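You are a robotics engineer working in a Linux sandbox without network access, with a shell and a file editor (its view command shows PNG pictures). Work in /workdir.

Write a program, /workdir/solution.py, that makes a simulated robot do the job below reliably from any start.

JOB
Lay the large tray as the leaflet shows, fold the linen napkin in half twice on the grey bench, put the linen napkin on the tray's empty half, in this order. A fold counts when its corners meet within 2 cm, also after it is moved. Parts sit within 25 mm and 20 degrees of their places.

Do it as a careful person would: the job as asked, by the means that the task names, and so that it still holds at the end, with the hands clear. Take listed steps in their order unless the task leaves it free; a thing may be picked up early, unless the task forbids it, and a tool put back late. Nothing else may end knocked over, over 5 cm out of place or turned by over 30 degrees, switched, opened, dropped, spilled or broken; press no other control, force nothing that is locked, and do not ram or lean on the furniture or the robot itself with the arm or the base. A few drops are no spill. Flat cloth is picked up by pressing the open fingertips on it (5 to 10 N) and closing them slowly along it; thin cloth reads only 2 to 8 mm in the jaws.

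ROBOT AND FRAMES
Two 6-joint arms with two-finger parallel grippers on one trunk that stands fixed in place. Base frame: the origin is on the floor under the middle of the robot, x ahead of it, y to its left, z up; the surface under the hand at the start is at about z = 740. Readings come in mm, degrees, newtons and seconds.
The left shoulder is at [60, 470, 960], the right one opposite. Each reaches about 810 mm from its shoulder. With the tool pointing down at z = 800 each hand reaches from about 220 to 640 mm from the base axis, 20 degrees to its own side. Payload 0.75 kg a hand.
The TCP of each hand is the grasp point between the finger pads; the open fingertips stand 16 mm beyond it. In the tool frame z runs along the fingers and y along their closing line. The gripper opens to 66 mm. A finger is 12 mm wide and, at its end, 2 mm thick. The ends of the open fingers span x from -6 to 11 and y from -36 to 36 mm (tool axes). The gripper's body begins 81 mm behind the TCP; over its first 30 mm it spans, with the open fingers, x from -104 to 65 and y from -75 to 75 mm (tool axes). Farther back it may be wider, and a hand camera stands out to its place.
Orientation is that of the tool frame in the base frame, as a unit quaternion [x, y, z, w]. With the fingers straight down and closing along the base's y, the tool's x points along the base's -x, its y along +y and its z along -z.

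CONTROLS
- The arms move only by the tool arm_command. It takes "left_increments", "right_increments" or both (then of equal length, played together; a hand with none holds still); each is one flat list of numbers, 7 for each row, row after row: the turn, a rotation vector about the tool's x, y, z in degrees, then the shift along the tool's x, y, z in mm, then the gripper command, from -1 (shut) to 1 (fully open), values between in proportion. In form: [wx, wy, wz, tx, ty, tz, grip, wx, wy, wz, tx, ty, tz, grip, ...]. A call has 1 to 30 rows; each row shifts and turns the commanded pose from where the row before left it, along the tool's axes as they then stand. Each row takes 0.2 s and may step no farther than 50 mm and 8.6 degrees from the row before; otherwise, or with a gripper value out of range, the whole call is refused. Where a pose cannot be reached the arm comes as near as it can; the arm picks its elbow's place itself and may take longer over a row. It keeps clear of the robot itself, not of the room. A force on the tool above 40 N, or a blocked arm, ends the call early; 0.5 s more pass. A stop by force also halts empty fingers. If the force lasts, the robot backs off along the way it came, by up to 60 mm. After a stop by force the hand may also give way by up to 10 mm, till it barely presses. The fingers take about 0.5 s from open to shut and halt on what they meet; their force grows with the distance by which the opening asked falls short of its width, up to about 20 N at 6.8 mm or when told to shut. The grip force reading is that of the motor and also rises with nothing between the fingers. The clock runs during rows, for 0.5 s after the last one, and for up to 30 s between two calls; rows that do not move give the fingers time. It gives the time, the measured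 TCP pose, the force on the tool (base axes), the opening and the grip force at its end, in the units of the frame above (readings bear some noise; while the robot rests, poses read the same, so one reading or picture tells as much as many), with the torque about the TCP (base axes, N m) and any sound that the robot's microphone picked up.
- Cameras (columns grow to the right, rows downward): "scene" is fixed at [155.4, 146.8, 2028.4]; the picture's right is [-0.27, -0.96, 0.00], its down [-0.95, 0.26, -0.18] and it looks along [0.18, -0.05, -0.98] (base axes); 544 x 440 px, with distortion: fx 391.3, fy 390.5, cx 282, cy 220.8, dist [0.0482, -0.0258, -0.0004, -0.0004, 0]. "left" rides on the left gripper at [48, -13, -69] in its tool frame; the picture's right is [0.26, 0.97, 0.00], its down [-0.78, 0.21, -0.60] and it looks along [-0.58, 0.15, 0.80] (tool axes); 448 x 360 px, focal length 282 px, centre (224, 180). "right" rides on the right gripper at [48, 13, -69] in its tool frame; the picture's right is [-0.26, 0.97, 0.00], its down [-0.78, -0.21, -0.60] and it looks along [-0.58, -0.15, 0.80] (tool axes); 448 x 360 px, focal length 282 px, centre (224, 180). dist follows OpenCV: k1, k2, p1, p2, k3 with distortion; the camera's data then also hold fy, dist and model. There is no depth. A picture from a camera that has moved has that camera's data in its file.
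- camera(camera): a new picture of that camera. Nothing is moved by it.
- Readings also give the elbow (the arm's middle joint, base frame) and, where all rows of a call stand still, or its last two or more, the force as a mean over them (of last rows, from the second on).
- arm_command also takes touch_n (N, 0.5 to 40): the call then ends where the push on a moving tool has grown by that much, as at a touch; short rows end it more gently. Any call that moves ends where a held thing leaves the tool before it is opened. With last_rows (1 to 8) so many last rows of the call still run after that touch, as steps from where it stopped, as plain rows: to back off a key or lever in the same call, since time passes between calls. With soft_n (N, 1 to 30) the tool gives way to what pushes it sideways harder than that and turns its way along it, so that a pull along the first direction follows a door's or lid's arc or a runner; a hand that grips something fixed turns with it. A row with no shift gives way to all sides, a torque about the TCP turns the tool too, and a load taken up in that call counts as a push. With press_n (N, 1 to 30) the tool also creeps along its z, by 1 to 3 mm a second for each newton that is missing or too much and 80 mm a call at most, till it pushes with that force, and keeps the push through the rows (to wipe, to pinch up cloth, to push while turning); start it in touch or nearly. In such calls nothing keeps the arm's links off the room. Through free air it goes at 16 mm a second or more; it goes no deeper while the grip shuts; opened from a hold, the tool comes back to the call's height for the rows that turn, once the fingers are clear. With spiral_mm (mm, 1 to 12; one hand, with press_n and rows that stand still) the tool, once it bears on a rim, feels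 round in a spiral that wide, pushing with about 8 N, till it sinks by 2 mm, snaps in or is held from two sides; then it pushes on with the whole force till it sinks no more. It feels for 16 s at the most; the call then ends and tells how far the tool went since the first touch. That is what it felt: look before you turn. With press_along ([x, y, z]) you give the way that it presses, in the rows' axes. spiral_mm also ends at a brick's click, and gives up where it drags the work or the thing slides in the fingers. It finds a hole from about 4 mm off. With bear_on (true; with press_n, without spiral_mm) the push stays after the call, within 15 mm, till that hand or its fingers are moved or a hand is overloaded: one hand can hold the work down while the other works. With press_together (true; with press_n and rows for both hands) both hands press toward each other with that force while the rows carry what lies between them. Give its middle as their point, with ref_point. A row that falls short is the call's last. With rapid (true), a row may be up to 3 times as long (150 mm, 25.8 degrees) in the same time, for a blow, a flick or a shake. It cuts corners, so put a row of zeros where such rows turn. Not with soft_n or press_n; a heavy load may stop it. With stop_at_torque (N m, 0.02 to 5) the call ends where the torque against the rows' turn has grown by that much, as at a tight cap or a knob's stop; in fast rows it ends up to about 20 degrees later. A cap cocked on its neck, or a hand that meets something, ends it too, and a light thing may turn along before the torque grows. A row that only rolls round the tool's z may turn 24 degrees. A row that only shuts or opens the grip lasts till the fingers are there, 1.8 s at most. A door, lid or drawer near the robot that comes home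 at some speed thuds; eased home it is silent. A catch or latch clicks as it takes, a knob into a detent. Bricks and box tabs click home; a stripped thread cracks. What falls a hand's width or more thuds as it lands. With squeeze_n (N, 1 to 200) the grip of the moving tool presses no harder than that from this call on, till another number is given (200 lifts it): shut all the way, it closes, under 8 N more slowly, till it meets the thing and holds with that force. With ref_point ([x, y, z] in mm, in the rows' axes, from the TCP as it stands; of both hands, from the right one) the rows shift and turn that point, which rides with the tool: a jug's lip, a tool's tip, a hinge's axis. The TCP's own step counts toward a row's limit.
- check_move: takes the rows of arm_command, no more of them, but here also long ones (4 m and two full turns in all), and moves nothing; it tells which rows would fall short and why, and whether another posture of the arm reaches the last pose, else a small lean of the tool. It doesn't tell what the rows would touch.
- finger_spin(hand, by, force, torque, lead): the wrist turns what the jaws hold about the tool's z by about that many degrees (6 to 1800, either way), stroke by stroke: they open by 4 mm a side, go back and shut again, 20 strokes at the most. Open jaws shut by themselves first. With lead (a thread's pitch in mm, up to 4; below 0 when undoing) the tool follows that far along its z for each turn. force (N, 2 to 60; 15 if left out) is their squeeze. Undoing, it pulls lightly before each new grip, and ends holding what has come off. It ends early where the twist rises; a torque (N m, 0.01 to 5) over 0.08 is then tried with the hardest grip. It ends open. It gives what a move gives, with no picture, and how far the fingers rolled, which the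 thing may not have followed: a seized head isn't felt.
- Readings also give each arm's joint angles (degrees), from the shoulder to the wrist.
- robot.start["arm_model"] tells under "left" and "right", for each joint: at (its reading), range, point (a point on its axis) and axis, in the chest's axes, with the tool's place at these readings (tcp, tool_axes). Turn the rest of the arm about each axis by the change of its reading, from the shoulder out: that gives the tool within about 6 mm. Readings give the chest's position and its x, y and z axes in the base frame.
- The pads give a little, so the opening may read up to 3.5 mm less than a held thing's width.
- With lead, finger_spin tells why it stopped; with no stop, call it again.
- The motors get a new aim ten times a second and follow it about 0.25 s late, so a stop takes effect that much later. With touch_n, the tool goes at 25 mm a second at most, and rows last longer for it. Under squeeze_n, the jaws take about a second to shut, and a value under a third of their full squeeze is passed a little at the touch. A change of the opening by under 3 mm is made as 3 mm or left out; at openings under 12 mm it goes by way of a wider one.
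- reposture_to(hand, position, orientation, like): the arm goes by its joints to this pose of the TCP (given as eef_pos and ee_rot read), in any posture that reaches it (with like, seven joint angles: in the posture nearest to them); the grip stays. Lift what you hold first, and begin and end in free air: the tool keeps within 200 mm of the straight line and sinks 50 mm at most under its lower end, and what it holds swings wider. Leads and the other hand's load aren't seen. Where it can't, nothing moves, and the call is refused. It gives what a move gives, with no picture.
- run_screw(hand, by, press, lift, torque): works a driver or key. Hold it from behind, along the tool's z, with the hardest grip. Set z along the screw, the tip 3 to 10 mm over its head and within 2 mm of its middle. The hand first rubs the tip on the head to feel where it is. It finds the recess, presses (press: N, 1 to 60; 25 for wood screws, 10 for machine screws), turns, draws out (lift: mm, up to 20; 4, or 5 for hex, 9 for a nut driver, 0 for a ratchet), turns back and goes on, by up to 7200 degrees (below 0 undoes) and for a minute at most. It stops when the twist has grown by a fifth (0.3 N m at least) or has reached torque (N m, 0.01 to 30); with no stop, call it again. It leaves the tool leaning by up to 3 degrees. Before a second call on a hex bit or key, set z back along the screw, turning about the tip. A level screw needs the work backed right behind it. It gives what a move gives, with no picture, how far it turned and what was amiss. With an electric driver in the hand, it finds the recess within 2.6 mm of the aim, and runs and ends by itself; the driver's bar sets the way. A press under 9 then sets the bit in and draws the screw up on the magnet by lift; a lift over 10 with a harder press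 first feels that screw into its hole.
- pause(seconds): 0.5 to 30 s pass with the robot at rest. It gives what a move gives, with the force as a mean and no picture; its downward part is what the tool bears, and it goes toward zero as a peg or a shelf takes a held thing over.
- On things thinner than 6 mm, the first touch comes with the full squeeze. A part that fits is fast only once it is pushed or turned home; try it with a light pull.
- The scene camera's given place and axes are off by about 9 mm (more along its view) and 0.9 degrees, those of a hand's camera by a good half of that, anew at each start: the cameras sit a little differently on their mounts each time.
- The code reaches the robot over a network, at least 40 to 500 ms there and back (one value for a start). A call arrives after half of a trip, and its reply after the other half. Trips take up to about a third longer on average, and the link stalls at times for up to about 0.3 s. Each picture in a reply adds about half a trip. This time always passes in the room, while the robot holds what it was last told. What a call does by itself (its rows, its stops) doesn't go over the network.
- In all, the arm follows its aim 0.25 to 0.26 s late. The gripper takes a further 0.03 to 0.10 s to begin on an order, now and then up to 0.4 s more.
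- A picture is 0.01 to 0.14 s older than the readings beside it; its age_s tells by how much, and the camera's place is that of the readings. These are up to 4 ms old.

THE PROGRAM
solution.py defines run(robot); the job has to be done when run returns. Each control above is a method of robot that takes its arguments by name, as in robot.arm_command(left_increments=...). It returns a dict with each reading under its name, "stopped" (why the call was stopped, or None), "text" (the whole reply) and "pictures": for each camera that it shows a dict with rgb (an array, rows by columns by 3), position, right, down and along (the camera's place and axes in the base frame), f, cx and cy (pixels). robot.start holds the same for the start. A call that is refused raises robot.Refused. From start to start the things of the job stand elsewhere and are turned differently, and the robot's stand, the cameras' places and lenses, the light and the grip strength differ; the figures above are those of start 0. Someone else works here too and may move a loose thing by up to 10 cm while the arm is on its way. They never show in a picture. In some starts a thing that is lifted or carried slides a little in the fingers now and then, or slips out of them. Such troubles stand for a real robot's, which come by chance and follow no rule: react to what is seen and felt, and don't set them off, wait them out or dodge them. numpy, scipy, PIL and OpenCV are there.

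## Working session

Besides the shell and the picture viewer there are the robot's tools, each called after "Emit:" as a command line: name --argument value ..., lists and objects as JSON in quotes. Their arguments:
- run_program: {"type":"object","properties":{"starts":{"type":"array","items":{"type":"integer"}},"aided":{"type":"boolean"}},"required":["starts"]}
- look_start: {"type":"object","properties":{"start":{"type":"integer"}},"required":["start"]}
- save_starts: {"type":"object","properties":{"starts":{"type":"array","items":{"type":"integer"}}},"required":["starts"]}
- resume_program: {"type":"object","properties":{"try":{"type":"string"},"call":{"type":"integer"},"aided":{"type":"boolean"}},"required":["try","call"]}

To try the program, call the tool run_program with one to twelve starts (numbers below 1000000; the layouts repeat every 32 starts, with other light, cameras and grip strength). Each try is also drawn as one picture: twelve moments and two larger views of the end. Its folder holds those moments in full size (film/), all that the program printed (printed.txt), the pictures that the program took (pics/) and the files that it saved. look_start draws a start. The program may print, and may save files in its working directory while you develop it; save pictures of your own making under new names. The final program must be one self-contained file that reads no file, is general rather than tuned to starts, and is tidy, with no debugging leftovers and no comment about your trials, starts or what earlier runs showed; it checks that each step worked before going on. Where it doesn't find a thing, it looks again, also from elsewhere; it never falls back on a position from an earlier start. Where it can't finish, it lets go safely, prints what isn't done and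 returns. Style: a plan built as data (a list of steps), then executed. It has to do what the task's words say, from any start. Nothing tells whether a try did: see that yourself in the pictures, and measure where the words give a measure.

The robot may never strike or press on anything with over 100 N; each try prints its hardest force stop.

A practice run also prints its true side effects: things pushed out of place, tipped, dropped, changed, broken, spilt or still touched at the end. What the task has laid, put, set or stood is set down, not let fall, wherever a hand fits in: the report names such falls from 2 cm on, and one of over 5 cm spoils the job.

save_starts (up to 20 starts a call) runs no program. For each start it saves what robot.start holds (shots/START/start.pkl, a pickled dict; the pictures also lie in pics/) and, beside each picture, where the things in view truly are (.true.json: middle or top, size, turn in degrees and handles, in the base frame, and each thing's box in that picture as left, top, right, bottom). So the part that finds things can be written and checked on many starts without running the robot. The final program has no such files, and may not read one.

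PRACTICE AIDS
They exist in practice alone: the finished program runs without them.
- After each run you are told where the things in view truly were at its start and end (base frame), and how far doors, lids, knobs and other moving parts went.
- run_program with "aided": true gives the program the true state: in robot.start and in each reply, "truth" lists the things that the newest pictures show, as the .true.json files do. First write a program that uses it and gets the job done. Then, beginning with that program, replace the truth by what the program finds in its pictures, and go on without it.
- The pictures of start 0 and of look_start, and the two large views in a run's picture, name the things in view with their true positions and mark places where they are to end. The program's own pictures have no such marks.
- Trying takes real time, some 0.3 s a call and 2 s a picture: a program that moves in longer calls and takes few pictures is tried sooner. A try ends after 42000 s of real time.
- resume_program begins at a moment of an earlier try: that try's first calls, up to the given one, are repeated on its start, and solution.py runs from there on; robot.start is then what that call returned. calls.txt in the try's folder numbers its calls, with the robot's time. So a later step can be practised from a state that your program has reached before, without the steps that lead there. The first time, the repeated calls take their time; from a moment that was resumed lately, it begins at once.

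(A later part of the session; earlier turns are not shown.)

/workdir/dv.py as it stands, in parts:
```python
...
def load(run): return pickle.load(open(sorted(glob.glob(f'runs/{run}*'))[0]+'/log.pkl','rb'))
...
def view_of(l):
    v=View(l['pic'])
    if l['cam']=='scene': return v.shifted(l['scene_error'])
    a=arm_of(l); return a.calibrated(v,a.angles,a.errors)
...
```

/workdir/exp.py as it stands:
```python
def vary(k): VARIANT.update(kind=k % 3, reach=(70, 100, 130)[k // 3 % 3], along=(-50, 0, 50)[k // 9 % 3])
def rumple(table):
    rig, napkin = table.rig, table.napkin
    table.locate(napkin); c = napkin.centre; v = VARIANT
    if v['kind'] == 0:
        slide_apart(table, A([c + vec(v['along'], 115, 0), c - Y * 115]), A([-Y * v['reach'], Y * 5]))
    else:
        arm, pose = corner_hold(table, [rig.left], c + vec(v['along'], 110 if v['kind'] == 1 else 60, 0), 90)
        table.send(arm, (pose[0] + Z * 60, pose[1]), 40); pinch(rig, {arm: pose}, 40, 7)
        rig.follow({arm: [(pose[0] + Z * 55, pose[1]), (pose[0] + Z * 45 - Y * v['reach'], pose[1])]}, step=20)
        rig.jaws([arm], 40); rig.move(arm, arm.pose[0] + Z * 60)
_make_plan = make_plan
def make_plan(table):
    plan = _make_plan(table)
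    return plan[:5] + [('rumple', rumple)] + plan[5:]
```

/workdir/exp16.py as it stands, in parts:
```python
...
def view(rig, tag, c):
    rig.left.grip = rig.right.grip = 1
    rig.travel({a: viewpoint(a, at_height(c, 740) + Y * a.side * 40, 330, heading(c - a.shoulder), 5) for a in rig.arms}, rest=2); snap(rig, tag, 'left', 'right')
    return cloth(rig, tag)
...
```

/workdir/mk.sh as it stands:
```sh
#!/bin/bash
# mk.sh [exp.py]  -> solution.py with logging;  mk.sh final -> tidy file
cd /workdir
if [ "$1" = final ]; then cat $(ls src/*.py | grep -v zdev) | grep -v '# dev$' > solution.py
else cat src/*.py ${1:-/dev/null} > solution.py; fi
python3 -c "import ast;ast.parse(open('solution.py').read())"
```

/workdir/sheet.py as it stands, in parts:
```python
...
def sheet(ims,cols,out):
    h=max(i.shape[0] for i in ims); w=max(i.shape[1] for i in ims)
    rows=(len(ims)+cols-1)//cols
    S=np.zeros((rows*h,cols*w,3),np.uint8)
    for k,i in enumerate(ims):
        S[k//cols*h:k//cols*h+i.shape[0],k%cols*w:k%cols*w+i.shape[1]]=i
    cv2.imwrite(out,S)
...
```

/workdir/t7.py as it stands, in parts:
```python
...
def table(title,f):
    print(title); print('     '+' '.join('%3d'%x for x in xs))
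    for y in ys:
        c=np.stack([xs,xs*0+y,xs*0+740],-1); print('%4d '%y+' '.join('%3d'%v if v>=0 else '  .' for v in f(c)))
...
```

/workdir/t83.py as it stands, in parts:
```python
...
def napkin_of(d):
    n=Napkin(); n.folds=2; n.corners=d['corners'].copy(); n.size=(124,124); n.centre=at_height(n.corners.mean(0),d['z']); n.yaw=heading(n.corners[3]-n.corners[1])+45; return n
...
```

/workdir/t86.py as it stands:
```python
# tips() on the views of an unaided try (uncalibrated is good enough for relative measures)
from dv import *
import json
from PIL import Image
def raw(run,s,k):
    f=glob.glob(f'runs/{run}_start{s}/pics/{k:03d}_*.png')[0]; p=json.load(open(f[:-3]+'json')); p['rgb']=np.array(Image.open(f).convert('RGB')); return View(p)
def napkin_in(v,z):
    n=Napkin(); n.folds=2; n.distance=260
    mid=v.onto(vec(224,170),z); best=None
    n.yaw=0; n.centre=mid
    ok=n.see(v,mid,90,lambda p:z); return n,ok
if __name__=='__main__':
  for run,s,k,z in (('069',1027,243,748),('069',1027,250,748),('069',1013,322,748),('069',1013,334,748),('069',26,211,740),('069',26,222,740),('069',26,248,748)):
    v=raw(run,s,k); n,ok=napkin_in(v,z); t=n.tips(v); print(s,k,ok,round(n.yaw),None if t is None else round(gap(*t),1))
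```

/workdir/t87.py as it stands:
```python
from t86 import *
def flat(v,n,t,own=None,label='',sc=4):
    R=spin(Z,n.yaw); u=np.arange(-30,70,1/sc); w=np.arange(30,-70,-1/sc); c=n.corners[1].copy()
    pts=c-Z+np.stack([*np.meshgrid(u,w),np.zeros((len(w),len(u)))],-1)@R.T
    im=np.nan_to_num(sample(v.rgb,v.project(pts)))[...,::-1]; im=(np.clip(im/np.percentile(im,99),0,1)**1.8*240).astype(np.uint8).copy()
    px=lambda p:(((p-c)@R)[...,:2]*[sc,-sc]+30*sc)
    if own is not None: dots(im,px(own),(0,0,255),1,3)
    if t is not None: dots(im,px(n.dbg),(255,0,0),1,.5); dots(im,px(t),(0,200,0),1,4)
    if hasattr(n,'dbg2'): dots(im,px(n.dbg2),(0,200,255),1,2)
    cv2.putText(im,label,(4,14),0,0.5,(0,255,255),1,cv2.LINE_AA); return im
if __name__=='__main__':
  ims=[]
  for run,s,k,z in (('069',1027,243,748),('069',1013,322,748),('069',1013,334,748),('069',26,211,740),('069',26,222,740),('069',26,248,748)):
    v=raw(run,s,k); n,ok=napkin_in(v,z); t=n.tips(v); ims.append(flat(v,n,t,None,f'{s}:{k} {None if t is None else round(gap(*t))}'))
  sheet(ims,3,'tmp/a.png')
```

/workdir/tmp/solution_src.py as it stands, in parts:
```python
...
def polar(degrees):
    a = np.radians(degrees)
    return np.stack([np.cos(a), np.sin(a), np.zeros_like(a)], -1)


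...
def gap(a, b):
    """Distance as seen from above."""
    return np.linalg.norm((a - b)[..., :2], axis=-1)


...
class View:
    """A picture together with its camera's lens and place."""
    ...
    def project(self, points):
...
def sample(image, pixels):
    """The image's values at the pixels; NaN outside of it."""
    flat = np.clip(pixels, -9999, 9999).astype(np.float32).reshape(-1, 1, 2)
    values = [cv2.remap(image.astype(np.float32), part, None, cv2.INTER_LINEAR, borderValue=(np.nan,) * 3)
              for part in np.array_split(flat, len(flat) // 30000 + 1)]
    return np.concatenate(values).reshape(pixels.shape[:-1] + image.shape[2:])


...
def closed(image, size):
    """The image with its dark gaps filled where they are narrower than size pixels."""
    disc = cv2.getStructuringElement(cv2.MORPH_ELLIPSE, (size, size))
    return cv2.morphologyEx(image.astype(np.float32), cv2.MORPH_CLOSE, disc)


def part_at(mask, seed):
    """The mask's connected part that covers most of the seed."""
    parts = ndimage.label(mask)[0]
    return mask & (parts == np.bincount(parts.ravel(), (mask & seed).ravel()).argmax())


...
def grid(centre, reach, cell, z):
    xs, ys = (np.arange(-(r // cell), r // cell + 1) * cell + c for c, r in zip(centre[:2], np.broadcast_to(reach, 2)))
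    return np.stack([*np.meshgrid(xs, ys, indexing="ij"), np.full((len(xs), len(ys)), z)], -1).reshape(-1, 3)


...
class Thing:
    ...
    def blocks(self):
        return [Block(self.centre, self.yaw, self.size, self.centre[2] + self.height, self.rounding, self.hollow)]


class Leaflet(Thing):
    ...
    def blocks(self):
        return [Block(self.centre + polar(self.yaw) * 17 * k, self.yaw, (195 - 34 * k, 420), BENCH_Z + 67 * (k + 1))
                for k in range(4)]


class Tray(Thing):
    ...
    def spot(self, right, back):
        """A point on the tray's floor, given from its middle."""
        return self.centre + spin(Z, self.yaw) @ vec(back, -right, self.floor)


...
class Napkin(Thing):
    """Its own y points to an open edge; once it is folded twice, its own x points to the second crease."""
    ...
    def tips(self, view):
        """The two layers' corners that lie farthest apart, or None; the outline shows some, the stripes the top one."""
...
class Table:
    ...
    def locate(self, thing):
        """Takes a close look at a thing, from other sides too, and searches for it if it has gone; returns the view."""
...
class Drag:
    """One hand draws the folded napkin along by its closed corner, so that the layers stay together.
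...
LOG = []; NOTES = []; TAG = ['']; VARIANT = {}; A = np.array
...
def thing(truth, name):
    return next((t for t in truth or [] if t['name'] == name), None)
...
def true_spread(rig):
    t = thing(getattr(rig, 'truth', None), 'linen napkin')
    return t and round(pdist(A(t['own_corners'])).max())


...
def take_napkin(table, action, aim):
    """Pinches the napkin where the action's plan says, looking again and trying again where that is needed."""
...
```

View /workdir/tmp/a.png

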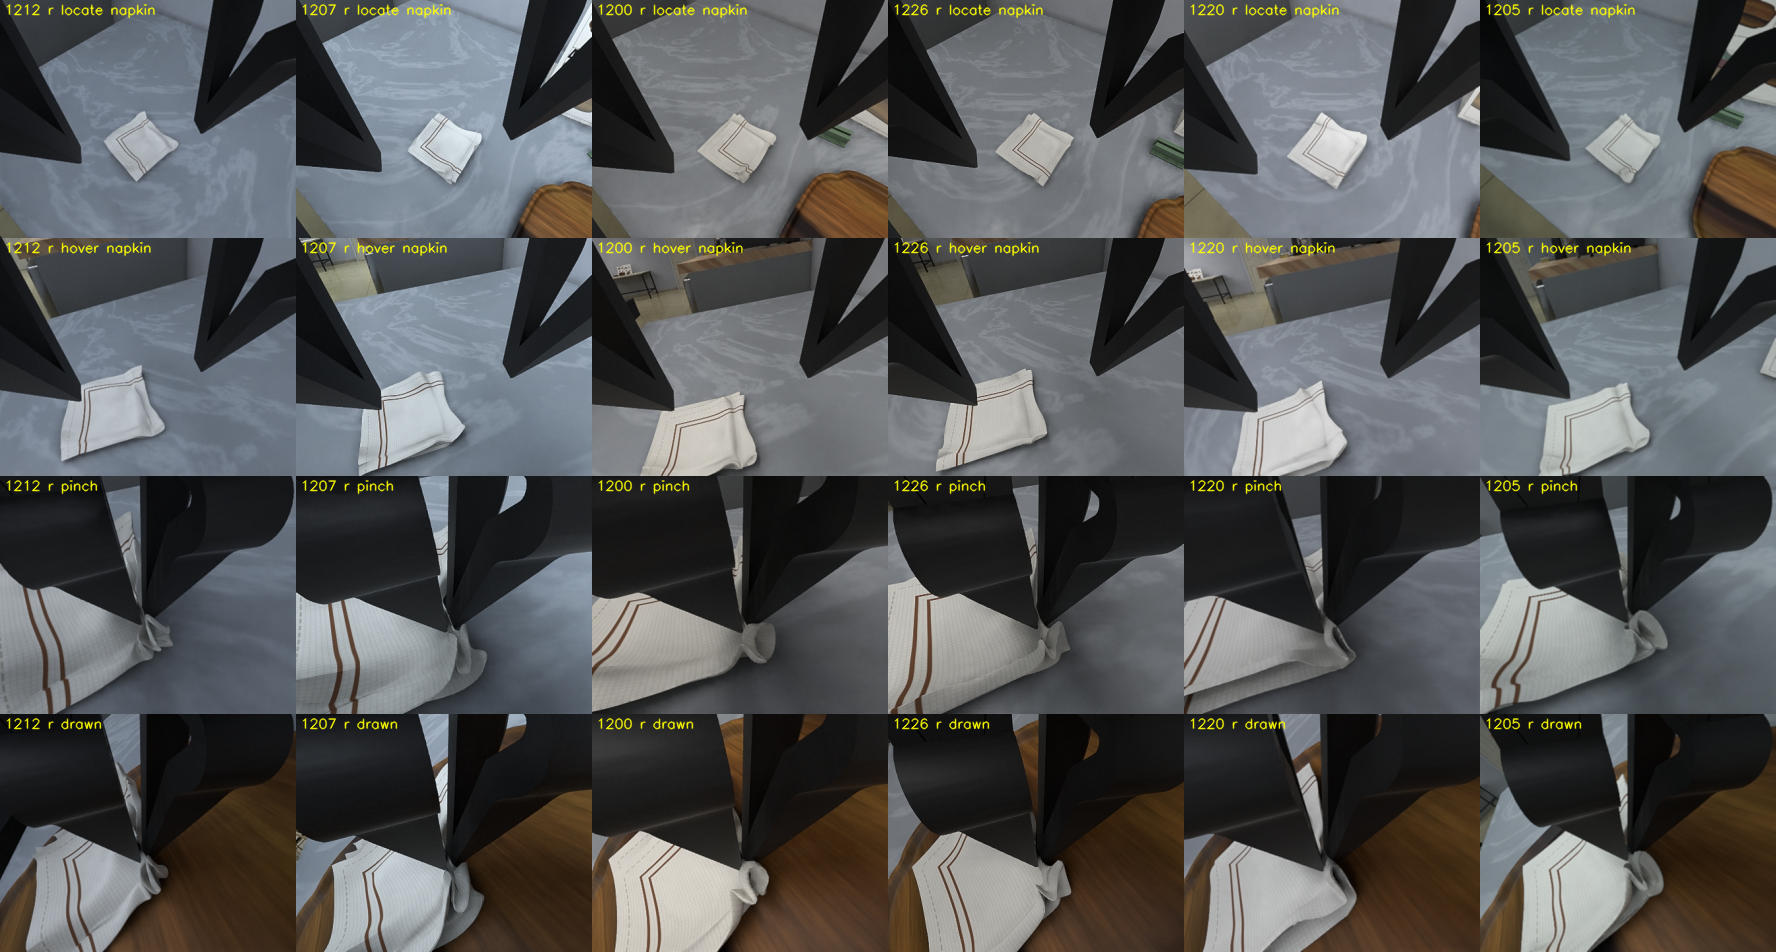

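```bash
cd /workdir && cat > bodyD.py <<'E'
Drag.opening, Drag.depth, Drag.aside = __V__
def _test(table):
    n=table.napkin; rig=table.rig
    table.locate(n); a=true_spread(rig); table.locate(table.tray)
    goal=table.tray.spot(-93,1); take_napkin(table,Drag(),goal)
    out=[]
    for l in LOG:
        t=thing(l['truth'],'linen napkin')
        if t and l['tag'] in ('pinch','drawn') or l is LOG[-1]: c=A(t['own_corners']); out.append(f"{l['tag']} {pdist(c).max():.0f} z{c[:,2].max()-c[:,2].min():.0f}/{c[:,2].max():.0f}")
    print('before',a,*out,[x for x in NOTES if x.startswith('REL drawn')],'off',(n.centre-goal)[:2],sep='; ')
def make_plan(table): return [('test',_test)]
def let_go_safely(table): pass
E
cat > t101.py <<'E'
from dv import *
for run,s in (('080','1212'),('078','1207'),('078','1200'),('081','1226'),('070','1042'),('068','466'),('053','324'),('081','1228')):
    L=pickle.load(open(f'runs/{run}_start{s}/log.pkl','rb'))
    k=[i for i,l in enumerate(L) if l['tag']=='drawn'][0]
    ip=max(i for i in range(k) if L[i]['tag']=='pinch')
    print(f'{run}:{s}:{ip-2}',end=' ')
E
python3 t101.py > tmp/dstates; cat > dv1.sh <<'E'
sed "s/__V__/$1/" ${2:-bodyD.py} > tmp/body.py; python3 mkres4.py tmp/body.py $(cat tmp/dstates) && ./mk.sh expres.py
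E
chmod +x dv1.sh; ./dv1.sh "32,22,18"
```

```text
runs/080_start1212 call 212 locate napkin
runs/078_start1207 call 234 locate napkin
runs/078_start1200 call 204 locate napkin
runs/081_start1226 call 213 locate napkin
runs/070_start1042 call 211 locate napkin
runs/068_start466 call 224 locate napkin
runs/053_start324 call 221 locate napkin
runs/081_start1228 call 234 locate napkin
```

Emit:
resume_program --try "080_start1212" --call 212 --aided true

```text
start 1212: the program ran to its end; ended at 480 s after 22 calls; force stops 0; side effects: none; picture: runs/100_start1212/film.png
truly, at the start (base frame, mm): green saucer middle [328.0, 126.0, 751.0], turned -98.0 degrees; green cup middle [603.0, 158.0, 771.0], turned -79.0 degrees; sugar sachet middle [577.0, -363.0, 781.0], turned -101.0 degrees; linen napkin middle [380.0, -147.0, 740.0], its own corners [[217.0, -34.0, 740.0], [267.0, -310.0, 740.0], [543.0, -260.0, 740.0], [493.0, 16.0, 740.0]], 100% lying open; grey bench top [560.0, -250.0, 740.0], turned -90.0 degrees; tray's empty half top [390.0, -432.0, 748.0], turned -90.0 degrees; large wooden tray middle [390.0, -515.0, 748.0], turned -90.0 degrees; sugar holder middle [577.0, -363.0, 752.0], turned -101.0 degrees
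truly, at the end (base frame, mm): green saucer middle [423.0, -597.0, 759.0], turned -130.0 degrees; green cup middle [411.0, -597.0, 786.0], turned -177.0 degrees; sugar sachet middle [308.0, -603.0, 750.0], turned -180.0 degrees; linen napkin middle [392.0, -430.0, 753.0], its own corners [[339.0, -367.0, 748.0], [329.0, -380.0, 748.0], [330.0, -375.0, 748.0], [334.0, -376.0, 748.0]], 16% lying open; grey bench top [560.0, -250.0, 740.0], turned -90.0 degrees; tray's empty half top [390.0, -432.0, 748.0], turned -90.0 degrees; large wooden tray middle [390.0, -515.0, 748.0], turned -90.0 degrees; sugar holder middle [576.0, -363.0, 752.0], turned -101.0 degrees
before; 7; pinch 16 z3/752; drawn 17 z0/748; locate napkin 16 z0/748; ['REL drawn 1.6 None']; off; [-8.2 -3. ]
```

Emit:
resume_program --try "078_start1207" --call 234 --aided true

```text
start 1207: the program ran to its end; ended at 523 s after 25 calls; force stops 0; side effects: none; picture: runs/101_start1207/film.png
truly, at the start (base frame, mm): green saucer middle [341.0, 288.0, 751.0], turned 15.0 degrees; green cup middle [693.0, 246.0, 771.0], turned -141.0 degrees; sugar sachet middle [593.0, -271.0, 781.0], turned -123.0 degrees; linen napkin middle [426.0, 23.0, 740.0], its own corners [[280.0, 157.0, 740.0], [292.0, -122.0, 740.0], [572.0, -111.0, 740.0], [560.0, 169.0, 740.0]], 100% lying open; grey bench top [560.0, -100.0, 740.0], turned -90.0 degrees; tray's empty half top [390.0, -282.0, 748.0], turned -90.0 degrees; microwave timer dial middle [550.0, 877.0, 1007.0], turned to 0.0 degrees (shut 0.0, open 300.0); microwave power dial middle [550.0, 877.0, 1104.0], turned to 180.0 degrees (shut 0.0, open 180.0); brass finial middle [400.0, -1090.0, 775.0], turned -90.0 degrees
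truly, at the end (base frame, mm): green saucer middle [425.0, -448.0, 759.0], turned 11.0 degrees; green cup middle [411.0, -447.0, 786.0], turned 173.0 degrees; sugar sachet middle [309.0, -456.0, 750.0], turned 180.0 degrees; linen napkin middle [385.0, -291.0, 752.0], its own corners [[329.0, -228.0, 763.0], [322.0, -236.0, 767.0], [324.0, -236.0, 766.0], [326.0, -236.0, 762.0]], 17% lying open; grey bench top [560.0, -100.0, 740.0], turned -90.0 degrees; tray's empty half top [390.0, -282.0, 748.0], turned -90.0 degrees; large wooden tray middle [390.0, -365.0, 748.0], turned -90.0 degrees; sugar holder middle [593.0, -271.0, 752.0], turned -123.0 degrees
truly, parts that move: microwave timer dial turns from 0 (shut) to 300 (open) degrees: 0 at the start, 0 to 0 on the way, 0 at the end; microwave power dial turns from 0 (shut) to 180 (open) degrees: 180 at the start, 180 to 180 on the way, 180 at the end
before; 10; pinch 20 z10/750; drawn 13 z6/767; locate napkin 11 z5/767; ['REL drawn 2.1 None']; off; [-13.4 -14. ]
```

Emit:
resume_program --try "078_start1200" --call 204 --aided true

```text
start 1200: the program ran to its end; ended at 479 s after 20 calls; force stops 0; side effects: none; picture: runs/102_start1200/film.png
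truly, at the start (base frame, mm): green saucer middle [395.0, 283.0, 751.0], turned -4.0 degrees; green cup middle [560.0, 353.0, 771.0], turned -97.0 degrees; sugar sachet middle [574.0, -117.0, 781.0], turned -82.0 degrees; linen napkin middle [400.0, 50.0, 740.0], its own corners [[255.0, 185.0, 740.0], [265.0, -95.0, 740.0], [545.0, -85.0, 740.0], [535.0, 195.0, 740.0]], 100% lying open; grey bench top [560.0, -50.0, 740.0], turned -90.0 degrees; tray's empty half top [390.0, -232.0, 748.0], turned -90.0 degrees; brass finial middle [350.0, -1040.0, 775.0], turned -90.0 degrees; brass finial middle [400.0, -1040.0, 775.0], turned -90.0 degrees; brass finial middle [450.0, -1040.0, 775.0], turned -90.0 degrees; dark post middle [350.0, -1090.0, 830.0], turned -90.0 degrees; dark post middle [400.0, -1090.0, 830.0], turned -90.0 degrees; dark post middle [450.0, -1090.0, 830.0], turned -90.0 degrees; drip needle middle [499.0, -1092.0, 805.0], turned -90.0 degrees
truly, at the end (base frame, mm): green saucer middle [429.0, -399.0, 759.0], turned -5.0 degrees; green cup middle [411.0, -398.0, 786.0], turned 177.0 degrees; sugar sachet middle [313.0, -401.0, 750.0], turned -180.0 degrees; linen napkin middle [389.0, -233.0, 751.0], its own corners [[355.0, -153.0, 748.0], [348.0, -163.0, 750.0], [345.0, -150.0, 750.0], [350.0, -151.0, 749.0]], 19% lying open; grey bench top [560.0, -50.0, 740.0], turned -90.0 degrees; tray's empty half top [390.0, -232.0, 748.0], turned -90.0 degrees; large wooden tray middle [390.0, -315.0, 748.0], turned -90.0 degrees; sugar holder middle [573.0, -117.0, 752.0], turned -82.0 degrees
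before; 14; pinch 13 z2/742; drawn 14 z2/750; locate napkin 13 z2/750; ['REL drawn 1.6 None']; off; [-6.1 -1. ]
```

Emit:
resume_program --try "081_start1226" --call 213 --aided true

```text
start 1226: the program ran to its end; ended at 578 s after 25 calls; force stops 0; side effects: none; picture: runs/103_start1226/film.png
truly, at the start (base frame, mm): green saucer middle [368.0, 233.0, 751.0], turned -86.0 degrees; green cup middle [552.0, 271.0, 771.0], turned 130.0 degrees; sugar sachet middle [582.0, -230.0, 781.0], turned -88.0 degrees; linen napkin middle [381.0, -53.0, 740.0], its own corners [[248.0, 94.0, 740.0], [234.0, -186.0, 740.0], [514.0, -199.0, 740.0], [528.0, 80.0, 740.0]], 100% lying open; grey bench top [560.0, -150.0, 740.0], turned -90.0 degrees; tray's empty half top [390.0, -332.0, 748.0], turned -90.0 degrees; large wooden tray middle [390.0, -415.0, 748.0], turned -90.0 degrees; sugar holder middle [582.0, -230.0, 752.0], turned -88.0 degrees; leaflet middle [733.0, -438.0, 873.0], turned -92.0 degrees
truly, at the end (base frame, mm): green saucer middle [426.0, -497.0, 759.0], turned -81.0 degrees; green cup middle [405.0, -495.0, 788.0], turned -170.0 degrees; sugar sachet middle [312.0, -497.0, 750.0], turned 0.0 degrees; linen napkin middle [384.0, -333.0, 751.0], its own corners [[340.0, -258.0, 748.0], [334.0, -263.0, 752.0], [332.0, -255.0, 748.0], [337.0, -258.0, 749.0]], 19% lying open; grey bench top [560.0, -150.0, 740.0], turned -90.0 degrees; tray's empty half top [390.0, -332.0, 748.0], turned -90.0 degrees; large wooden tray middle [390.0, -415.0, 748.0], turned -90.0 degrees; sugar holder middle [582.0, -230.0, 752.0], turned -88.0 degrees
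before; 10; pinch 12 z8/748; drawn 9 z3/751; locate napkin 9 z4/752; ['REL drawn 1.9 None']; off; [-13.   -6.1]
```

```bash
cd /workdir && ./dv1.sh "26,16,16" >/dev/null && tail -12 solution.py | head -3
```

```text
Drag.opening, Drag.depth, Drag.aside = 26,16,16
def _test(table):
    n=table.napkin; rig=table.rig
```

Emit:
resume_program --try "080_start1212" --call 212 --aided true

```text
start 1212: the program ran to its end; ended at 478 s after 21 calls; force stops 0; side effects: none; picture: runs/104_start1212/film.png
truly, at the start (base frame, mm): green saucer middle [328.0, 126.0, 751.0], turned -98.0 degrees; green cup middle [603.0, 158.0, 771.0], turned -79.0 degrees; sugar sachet middle [577.0, -363.0, 781.0], turned -101.0 degrees; linen napkin middle [380.0, -147.0, 740.0], its own corners [[217.0, -34.0, 740.0], [267.0, -310.0, 740.0], [543.0, -260.0, 740.0], [493.0, 16.0, 740.0]], 100% lying open; grey bench top [560.0, -250.0, 740.0], turned -90.0 degrees; tray's empty half top [390.0, -432.0, 748.0], turned -90.0 degrees; large wooden tray middle [390.0, -515.0, 748.0], turned -90.0 degrees; sugar holder middle [577.0, -363.0, 752.0], turned -101.0 degrees
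truly, at the end (base frame, mm): green saucer middle [423.0, -597.0, 759.0], turned -130.0 degrees; green cup middle [411.0, -597.0, 786.0], turned -177.0 degrees; sugar sachet middle [308.0, -603.0, 750.0], turned -180.0 degrees; linen napkin middle [393.0, -436.0, 753.0], its own corners [[344.0, -372.0, 748.0], [335.0, -375.0, 749.0], [336.0, -372.0, 748.0], [340.0, -378.0, 748.0]], 17% lying open; grey bench top [560.0, -250.0, 740.0], turned -90.0 degrees; tray's empty half top [390.0, -432.0, 748.0], turned -90.0 degrees; large wooden tray middle [390.0, -515.0, 748.0], turned -90.0 degrees; sugar holder middle [576.0, -363.0, 752.0], turned -101.0 degrees
before; 7; pinch 11 z3/750; drawn 11 z1/749; locate napkin 10 z1/749; ['REL drawn 2.0 None']; off; [-5.4 -8.3]
```

```bash
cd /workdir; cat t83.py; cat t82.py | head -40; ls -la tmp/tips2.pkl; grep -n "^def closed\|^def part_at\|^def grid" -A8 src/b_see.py
```

```text
from dv import *
D=pickle.load(open('tmp/tips2.pkl','rb'))
def napkin_of(d):
    n=Napkin(); n.folds=2; n.corners=d['corners'].copy(); n.size=(124,124); n.centre=at_height(n.corners.mean(0),d['z']); n.yaw=heading(n.corners[3]-n.corners[1])+45; return n
if __name__=='__main__':
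    by={}
    for d in D: by.setdefault((d['run'],d['s']),[]).append(d)
    first=[];inc=[];sl=[]
    for k,ds in by.items():
        sp=[pdist(d['own']).max() for d in ds]
        if int(k[0])>=47 and ds[0]['stage']==0: first.append(sp[0])
        for a,b,x,y in zip(ds,ds[1:],sp,sp[1:]):
            if a['stage']==0 and b['stage']==1: inc.append((y-x,x,y,k))
            if b['slid']: sl.append((k,a['stage'],a['seen'],x,y,pdist(b['own'][:,:2]).max(),np.ptp(b['own'][:,2]),b['seen']))
    print('after F2',np.sort(first).round().astype(int).tolist())
    print('drag adds',np.sort([i[0] for i in inc]).round().astype(int).tolist())
    print([ (k,round(x),round(y)) for _,x,y,k in inc if y>19])
    print(len(sl),'slides; z range after',np.sort([s[6] for s in sl]).round().astype(int).tolist())
    for s in sl:
        if s[4]>18: print(s[0],s[1],f'seen {s[2]} true {s[3]:.0f} > {s[4]:.0f} (2D {s[5]:.0f}, dz {s[6]:.0f}) seen {s[7]}')
# dataset of all 'tips' views with napkin state, all dev runs from 039 on
from dv import *
import re
def nums(s): return [float(x) for x in re.findall(r'-?\d+\.?\d*',s)]
D=[]
for r in sorted(glob.glob('runs/*/log.pkl')):
    r=r[:-8]; run=r.split('/')[1][:3]
    if int(run)<39 or 42<=int(run)<=45: continue
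    s=r.split('start')[1]
    L=pickle.load(open(r+'/log.pkl','rb')); N=open(r+'/notes.txt').read().split('\n')
    pos={int(l.split()[1]):k for k,l in enumerate(N) if l.startswith('pic ')}
    n=0
    for i,l in enumerate(L):
        if l['tag']!='tips': continue
        t=thing(l['truth'],'linen napkin')
        if not t: continue
        before=N[:pos[i]]
        try:
            c=A(nums([x for x in before if x.startswith('corners')][-1].split(']] ')[0])[:8]).reshape(4,2)
            z=nums([x for x in before if x.startswith('see napkin')][-1])[3]
            j=max(k for k in range(i) if L[k]['tag'].startswith('locate nap'))
        except Exception as e: continue
        stage=int(any(x.startswith('RESULT carry') for x in before))
        slid=L[i-1]['tag'] in ('slid','lifted')
        m=re.match(r'RESULT tips (\S+)',N[pos[i]+1]) if pos[i]+1<len(N) else None
        D.append(dict(s=s,run=run,i=i,n=n,l=l,corners=np.c_[c,np.full(4,z+2.5)],z=z,own=A(t['own_corners']),stage=stage,slid=slid,seen=m and m[1],top=t['top_z'])); n+=1
pickle.dump(D,open('tmp/tips2.pkl','wb')); print(len(D))
-rw-r--r-- 1 agent agent 194954299 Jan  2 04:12 tmp/tips2.pkl
9:def closed(image, size):
10-    """The image with its dark gaps filled where they are narrower than size pixels."""
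11-    disc = cv2.getStructuringElement(cv2.MORPH_ELLIPSE, (size, size))
12-    return cv2.morphologyEx(image.astype(np.float32), cv2.MORPH_CLOSE, disc)
13-
14-
15:def part_at(mask, seed):
16-    """The mask's connected part that covers most of the seed."""
17-    parts = ndimage.label(mask)[0]
18-    return mask & (parts == np.bincount(parts.ravel(), (mask & seed).ravel()).argmax())
19-
20-
21-def colours(rgb):
22-    """How green, maroon, wooden, light and like a bright line each pixel is; NaN where the robot hides the view."""
23-    level = np.log(cv2.GaussianBlur(rgb, (0, 0), 0.6) + 4)
--
38:def grid(centre, reach, cell, z):
39-    xs, ys = (np.arange(-(r // cell), r // cell + 1) * cell + c for c, r in zip(centre[:2], np.broadcast_to(reach, 2)))
40-    return np.stack([*np.meshgrid(xs, ys, indexing="ij"), np.full((len(xs), len(ys)), z)], -1).reshape(-1, 3)
41-
42-
43-def rectangle(length, width, z=0.0):
44-    return vec((1, 1, 1), (-1, 1, 1), (-1, -1, 1), (1, -1, 1)) * vec(length / 2, width / 2, z)
45-
46-
```

```bash
cd /workdir && python3 t82.py && cat > t102.py <<'E'
from t83 import *
from t87 import flat
import sys
D=[d for d in D if int(d['run'])<96]
UT={('2015',225):14,('2015',243):21,('2015',300):29,('2017',276):11,('2019',280):26,('2002',270):22,('2019',213):40,('2017',230):34,('2016',279):12}
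def cases():
    prev=None
    for d in D:
        n=napkin_of(d)
        if prev and (prev['run'],prev['s'])==(d['run'],d['s']) and (d['slid'] or prev.get('sc')):
            d['sc']=prev.get('sc') if not d['slid'] else min(float(prev['seen'] if prev['seen'] not in (None,'None') else 50)+8,60); n.scatter=d['sc']
        prev=d
        yield f"{d['run']}:{d['s']}:{d['i']}",n,view_of(d['l']),d['own'],pdist(d['own'][:,:2]).max(),pdist(d['own']).max(),bool(d.get('sc'))
    for s,t,nd,vd in pickle.load(open('tmp/un.pkl','rb')):
        if (s,t) in UT:
            n=Napkin(); n.__dict__.update(nd); v=View.__new__(View); v.__dict__.update(vd)
            yield f'u:{s}:{t}',n,v,np.zeros((0,3)),UT[s,t],UT[s,t],n.slides>0
C=list(cases())
def evaluate(tips,show=0,lim=18):
    out=[];ims=[];names=[]
    for name,n0,v,own,t2,t3,slid in C:
        n=copy.deepcopy(n0); t=tips(n,v); seen=-1 if t is None else gap(*t); out.append((t2,seen,t3,slid))
        bad=(t3>20.5 and seen<lim and t3<45) or (t3<16 and seen>=lim) or seen<0 or seen>t2+9
        if bad:
            names.append(f'{name} {t2:.0f}/{t3:.0f} seen {seen:.0f}')
            if show: ims.append(flat(v,n,t,own,names[-1],2.5))
    o=A(out); ok=o[:,1]>=0
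    for f in (0,1):
        m=ok&(o[:,3]==f)&(o[:,2]<45); e=(o[:,1]-o[:,0])[m]
        print('slid' if f else 'raw ',m.sum(),'pct',np.percentile(e,[2,10,25,50,75,90,98]).round(1),'rms',np.sqrt(np.mean(np.clip(e,-12,12)**2)).round(2),*[f"| {l}: miss {(m&(o[:,1]<l)&(o[:,2]>20.5)).sum()}/{(m&(o[:,2]>20.5)).sum()} needless {(m&(o[:,1]>=l)&(o[:,2]<17)).sum()}" for l in (16,17,18,19,20)])
    print('none',(~ok).sum(),len(names))
    if show: sheet(ims[(show-1)*28:show*28],7,'tmp/a.png')
    return o
if __name__=='__main__': evaluate(Napkin.tips,int(sys.argv[1]))
E
time python3 t102.py 1
```

```text
399
raw  219 pct [-13.   -7.2  -3.9  -0.    2.    3.    3.8] rms 4.41 | 16: miss 3/52 needless 16 | 17: miss 5/52 needless 11 | 18: miss 7/52 needless 4 | 19: miss 8/52 needless 2 | 20: miss 8/52 needless 2
slid 177 pct [-8.5 -5.  -1.3  1.3  3.   4.7 16.3] rms 4.43 | 16: miss 4/27 needless 11 | 17: miss 4/27 needless 7 | 18: miss 6/27 needless 5 | 19: miss 6/27 needless 2 | 20: miss 6/27 needless 1
none 0 29
real	0m22.262s
user	0m21.600s
sys	0m0.792s
```

View /workdir/tmp/a.png

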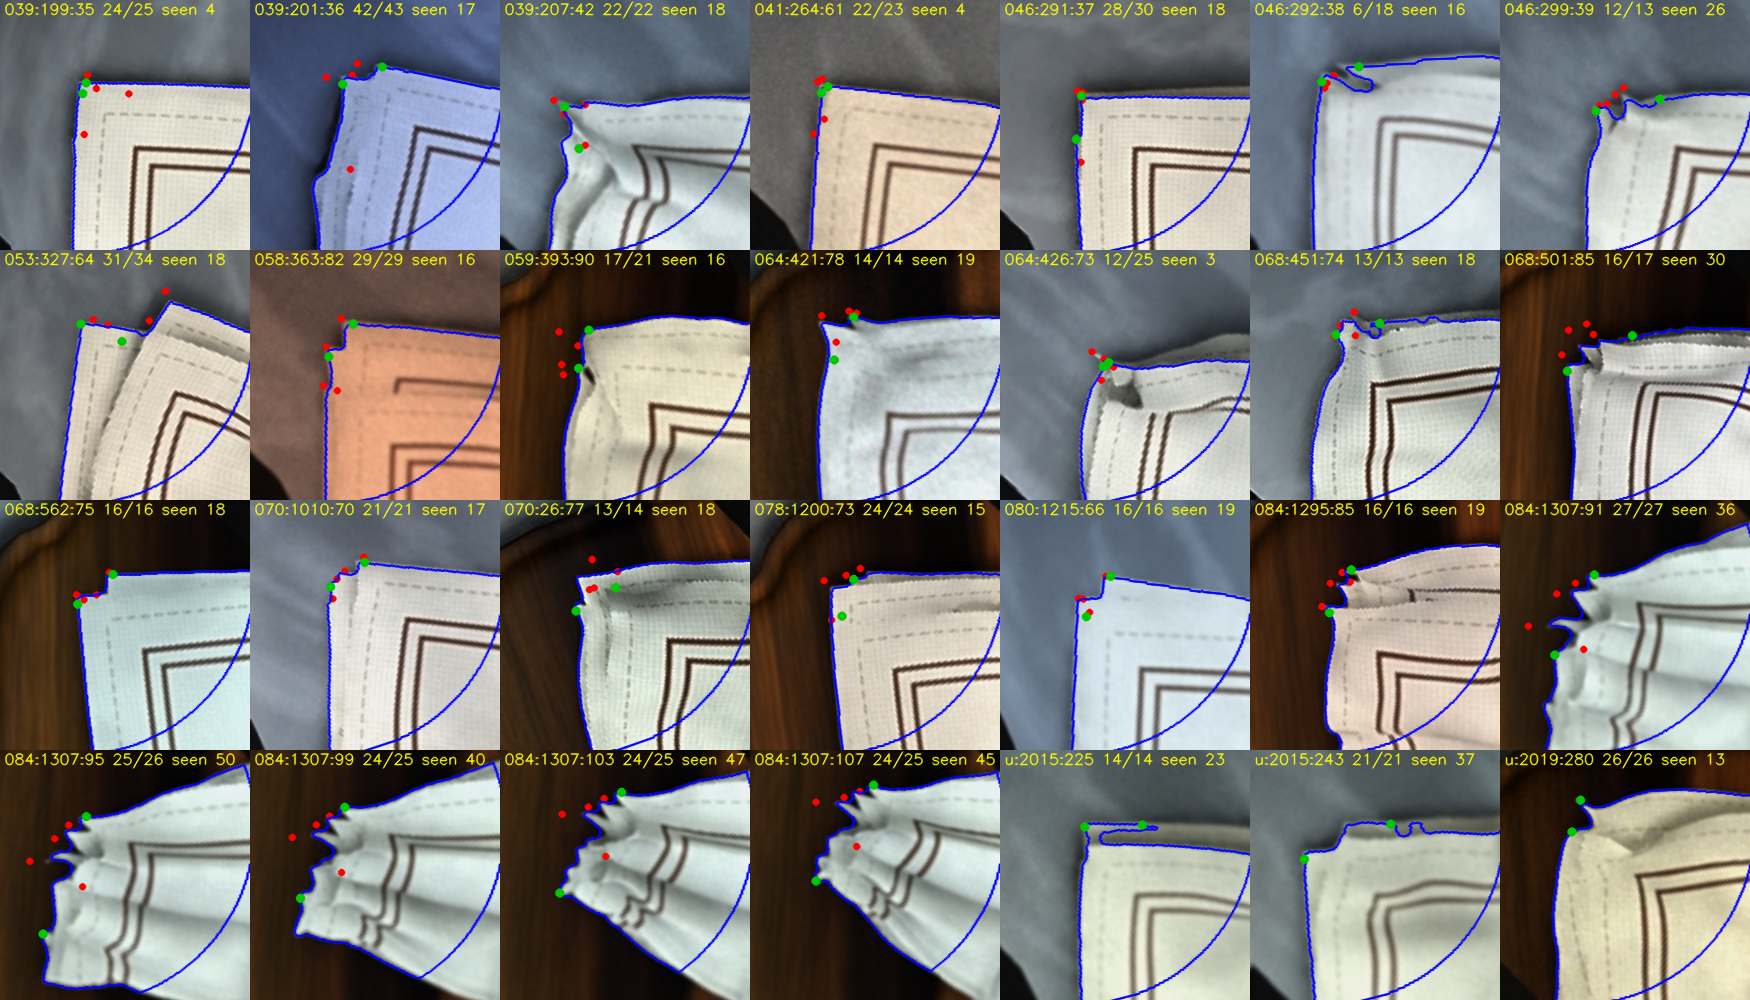

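```bash
cd /workdir && cat > t103.py <<'E'
from t102 import *
P=dict(dark=0.3,tint=0.7,cos=0.7,sh=0.44,sh2=0.46,back=16,fill=0)
def open_corner(self, view, tries=2):
    corner = self.corners[1]
    points = grid(corner, 76, 0.5, corner[2] - 1).reshape(305, 305, 3)
    rgb = sample(cv2.GaussianBlur(view.rgb, (0, 0), 0.6), view.project(points))
    white, tint = rgb.min(2), np.log((rgb[..., :1] + 4) / (rgb[..., 1:] + 4))
    beside, shown, away = self.blocks()[0].beside(points), np.isfinite(white), gap(points, corner)
    inside, outside = shown & (beside < -8) & (away < 75), shown & (beside > 12) & (away < 54)
    if min(inside.sum(), outside.sum()) < 500 or shown[away < 34].mean() < 0.8:
        return None
    def likeness(values, percentile=50):
        ground = np.nanpercentile(values[outside], percentile)
        return (values - ground) / (np.nanmedian(values[inside]) - ground)
    lit = likeness(white, 75) > 0.5
    bright = (white > P['dark']*np.median(white[inside])) if P['dark'] else likeness(white) > 0.2
    shaded = bright & (likeness(ndimage.gaussian_filter(tint[..., 1], 1.2)) > P['tint'])
    cloth = (closed(ndimage.binary_opening(lit | shaded), 9) > 0) & (away < 72)
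    cloth = ndimage.binary_fill_holes(part_at(cloth, inside))
    if tries and 20 < away[cloth].min(initial=99) < 72:
        self.corners[1] = points[cloth][away[cloth].argmin()] + Z
        return open_corner(self,view, tries - 1)
    inside &= ndimage.binary_erosion(closed(lit, 15), iterations=12, border_value=1)
    if not inside.any():
        return None
    parts = ndimage.label(inside & (tint[..., 0] > np.percentile(tint[inside, 0], (50, 98)).mean()))[0]
    return points, np.where(shown, cloth, np.nan), (parts > 0) & (np.bincount(parts.ravel())[parts] > 200)
def tips(self, view):
    seen = open_corner(self,view)
    if seen is None:
        return None
    (points, cover, stripes), corner, outward = seen, self.corners[1], polar(self.yaw + 135)
    cloth, share, away = cover > 0, ndimage.gaussian_filter(cover, 6, truncate=2), gap(points, corner)
    g=np.stack(np.gradient(share),-1); facing=-(g@outward[:2])>P['cos']*np.linalg.norm(g,axis=-1)
    if P['cos']<=-1: facing=facing|True
    tips, ahead = points[cloth & facing & (share < P['sh']) & (away < 36)], np.where(cloth, points @ outward, -np.inf)
    on_free_edge = cloth & (share < P['sh2']) & (away < self.scatter) & ((points - corner) @ polar(self.yaw) < 12)
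    strays = points[on_free_edge & (ahead == ndimage.maximum_filter(ahead, 19))]
    if not len(tips) or not stripes.any():
        return None
    top = points[stripes][np.argmax(points[stripes] @ outward)] + outward * 29.5
    top = points[cloth][gap(points[cloth], top).argmin()]
    tips = np.r_[tips[tips @ outward > np.max(tips @ outward) - P['back']], strays, [top]]
    self.dbg = points[cloth & ~ndimage.binary_erosion(cloth)]
    return tips[list(np.unravel_index(gap(tips[:, None], tips).argmax(), (len(tips),) * 2))]
if __name__=='__main__':
    for ch in (dict(dark=0.3,cos=-1),dict(dark=0,cos=0.7),dict(dark=0.3,cos=0.7),dict(dark=0.3,cos=0.8),dict(dark=0.35,cos=0.8,tint=.8),dict(dark=0.3,cos=0.9,tint=.7)):
        P.update(ch); print(ch); o=evaluate(tips); print(o[-9:,1].round())
E
python3 t103.py
```

```text
{'dark': 0.3, 'cos': -1}
raw  219 pct [-13.4  -7.5  -4.1   0.    1.9   3.    3.7] rms 4.56 | 16: miss 4/52 needless 16 | 17: miss 5/52 needless 11 | 18: miss 6/52 needless 3 | 19: miss 7/52 needless 1 | 20: miss 7/52 needless 1
slid 177 pct [-8.6 -5.4 -1.8  1.2  2.8  4.2 12.3] rms 4.17 | 16: miss 4/27 needless 11 | 17: miss 5/27 needless 5 | 18: miss 6/27 needless 4 | 19: miss 6/27 needless 3 | 20: miss 6/27 needless 1
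none 0 23
[ 8. 23. 29.  6. 34. 11. 41. 13. 16.]
{'dark': 0, 'cos': 0.7}
raw  219 pct [-13.   -7.3  -4.1  -0.1   1.9   2.9   3.6] rms 4.39 | 16: miss 3/52 needless 15 | 17: miss 5/52 needless 10 | 18: miss 7/52 needless 3 | 19: miss 8/52 needless 1 | 20: miss 8/52 needless 1
slid 177 pct [-10.   -5.3  -1.9   1.2   2.9   4.4  13.9] rms 4.44 | 16: miss 4/27 needless 10 | 17: miss 4/27 needless 6 | 18: miss 6/27 needless 5 | 19: miss 6/27 needless 2 | 20: miss 6/27 needless 1
none 0 27
[ 7. 23. 29.  6. 34. 10. 40. 13.  5.]
{'dark': 0.3, 'cos': 0.7}
raw  219 pct [-13.4  -7.5  -4.1  -0.    1.9   2.8   3.6] rms 4.42 | 16: miss 4/52 needless 16 | 17: miss 5/52 needless 11 | 18: miss 6/52 needless 3 | 19: miss 7/52 needless 1 | 20: miss 7/52 needless 1
slid 177 pct [-9.8 -5.4 -1.9  1.1  2.6  4.2 11.5] rms 4.24 | 16: miss 4/27 needless 10 | 17: miss 5/27 needless 5 | 18: miss 6/27 needless 4 | 19: miss 6/27 needless 3 | 20: miss 6/27 needless 1
none 0 21
[ 8. 23. 29.  6. 34. 11. 41. 13.  5.]
{'dark': 0.3, 'cos': 0.8}
raw  219 pct [-13.4  -7.6  -4.2  -0.1   1.9   2.8   3.6] rms 4.48 | 16: miss 5/52 needless 16 | 17: miss 6/52 needless 11 | 18: miss 7/52 needless 3 | 19: miss 8/52 needless 1 | 20: miss 8/52 needless 1
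slid 177 pct [-9.8 -5.7 -2.6  0.4  2.6  4.2 10.9] rms 4.31 | 16: miss 4/27 needless 9 | 17: miss 5/27 needless 5 | 18: miss 6/27 needless 4 | 19: miss 6/27 needless 3 | 20: miss 6/27 needless 1
none 0 22
[ 8. 23. 29.  6. 34. 11. 41. 13.  5.]
{'dark': 0.35, 'cos': 0.8, 'tint': 0.8}
raw  219 pct [-13.6  -7.   -3.8  -0.3   2.    2.9   3.7] rms 4.29 | 16: miss 4/52 needless 15 | 17: miss 5/52 needless 8 | 18: miss 6/52 needless 3 | 19: miss 7/52 needless 1 | 20: miss 7/52 needless 1
slid 177 pct [-10.5  -5.2  -2.3   0.5   2.4   4.2  11.8] rms 4.3 | 16: miss 3/27 needless 6 | 17: miss 5/27 needless 5 | 18: miss 5/27 needless 4 | 19: miss 5/27 needless 1 | 20: miss 6/27 needless 0
none 0 21
[ 9. 23. 29.  4. 34. 10. 40. 12.  5.]
{'dark': 0.3, 'cos': 0.9, 'tint': 0.7}
raw  218 pct [-17.   -8.4  -5.1  -1.2   1.5   2.3   3.2] rms 4.8 | 16: miss 7/52 needless 12 | 17: miss 7/52 needless 8 | 18: miss 8/52 needless 2 | 19: miss 9/52 needless 1 | 20: miss 9/52 needless 1
slid 177 pct [-10.3  -6.   -3.3  -0.4   2.2   3.7  10.7] rms 4.41 | 16: miss 4/27 needless 8 | 17: miss 5/27 needless 4 | 18: miss 6/27 needless 3 | 19: miss 6/27 needless 1 | 20: miss 6/27 needless 1
none 1 22
[ 8. 22. 29.  4. 24.  7. 38. 13.  5.]
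```

```bash
cd /workdir && python3 - <<'E'
from t103 import *
for ch in (dict(dark=0.35,cos=0.7,tint=.8),dict(dark=0.35,cos=0.75,tint=.85),dict(dark=0.3,cos=0.75,tint=.9),dict(dark=0.35,cos=0.75,tint=.8,back=19)):
    P.update(ch); print(ch); o=evaluate(tips); print(o[-9:,1].round())
P.update(dark=0.35,cos=0.75,tint=.8,back=16); evaluate(tips,1,17)
E
```

```text
{'dark': 0.35, 'cos': 0.7, 'tint': 0.8}
raw  219 pct [-13.6  -7.   -3.8  -0.1   2.    3.    3.9] rms 4.39 | 16: miss 4/52 needless 15 | 17: miss 5/52 needless 8 | 18: miss 6/52 needless 3 | 19: miss 7/52 needless 1 | 20: miss 7/52 needless 1
slid 177 pct [-10.5  -5.1  -2.1   0.9   2.5   4.3  12.3] rms 4.24 | 16: miss 3/27 needless 7 | 17: miss 5/27 needless 5 | 18: miss 5/27 needless 4 | 19: miss 5/27 needless 1 | 20: miss 6/27 needless 0
none 0 22
[ 9. 23. 29.  4. 34. 10. 40. 12.  5.]
{'dark': 0.35, 'cos': 0.75, 'tint': 0.85}
raw  219 pct [-13.6  -7.   -3.9  -0.4   2.    2.8   3.7] rms 4.33 | 16: miss 4/52 needless 14 | 17: miss 5/52 needless 9 | 18: miss 6/52 needless 3 | 19: miss 7/52 needless 1 | 20: miss 7/52 needless 1
slid 177 pct [-10.6  -5.2  -2.2   0.7   2.8   4.5  15.9] rms 4.54 | 16: miss 4/27 needless 10 | 17: miss 5/27 needless 8 | 18: miss 5/27 needless 7 | 19: miss 5/27 needless 4 | 20: miss 5/27 needless 2
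none 0 23
[ 7. 22. 29.  4. 34. 10. 39. 14.  4.]
{'dark': 0.3, 'cos': 0.75, 'tint': 0.9}
raw  219 pct [-13.4  -6.5  -3.6  -0.    2.    3.    3.8] rms 4.24 | 16: miss 3/52 needless 16 | 17: miss 4/52 needless 10 | 18: miss 5/52 needless 4 | 19: miss 6/52 needless 3 | 20: miss 7/52 needless 2
slid 177 pct [-10.8  -5.2  -2.1   0.8   2.8   5.   15.8] rms 4.67 | 16: miss 3/27 needless 10 | 17: miss 5/27 needless 8 | 18: miss 5/27 needless 7 | 19: miss 5/27 needless 6 | 20: miss 6/27 needless 5
none 0 26
[ 8. 23. 29.  4. 34. 10. 39. 15.  4.]
{'dark': 0.35, 'cos': 0.75, 'tint': 0.8, 'back': 19}
raw  219 pct [-13.6  -7.   -3.8  -0.3   2.    2.9   3.7] rms 4.29 | 16: miss 4/52 needless 15 | 17: miss 5/52 needless 8 | 18: miss 6/52 needless 3 | 19: miss 7/52 needless 1 | 20: miss 7/52 needless 1
slid 177 pct [-10.5  -5.1  -2.1   0.7   2.4   4.3  11.8] rms 4.26 | 16: miss 3/27 needless 7 | 17: miss 5/27 needless 5 | 18: miss 5/27 needless 4 | 19: miss 5/27 needless 1 | 20: miss 6/27 needless 0
none 0 21
[ 9. 23. 29.  4. 34. 10. 40. 12.  5.]
raw  219 pct [-13.6  -7.   -3.8  -0.3   2.    2.9   3.7] rms 4.29 | 16: miss 4/52 needless 15 | 17: miss 5/52 needless 8 | 18: miss 6/52 needless 3 | 19: miss 7/52 needless 1 | 20: miss 7/52 needless 1
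slid 177 pct [-10.5  -5.1  -2.1   0.7   2.4   4.3  11.8] rms 4.26 | 16: miss 3/27 needless 7 | 17: miss 5/27 needless 5 | 18: miss 5/27 needless 4 | 19: miss 5/27 needless 1 | 20: miss 6/27 needless 0
none 0 24
```

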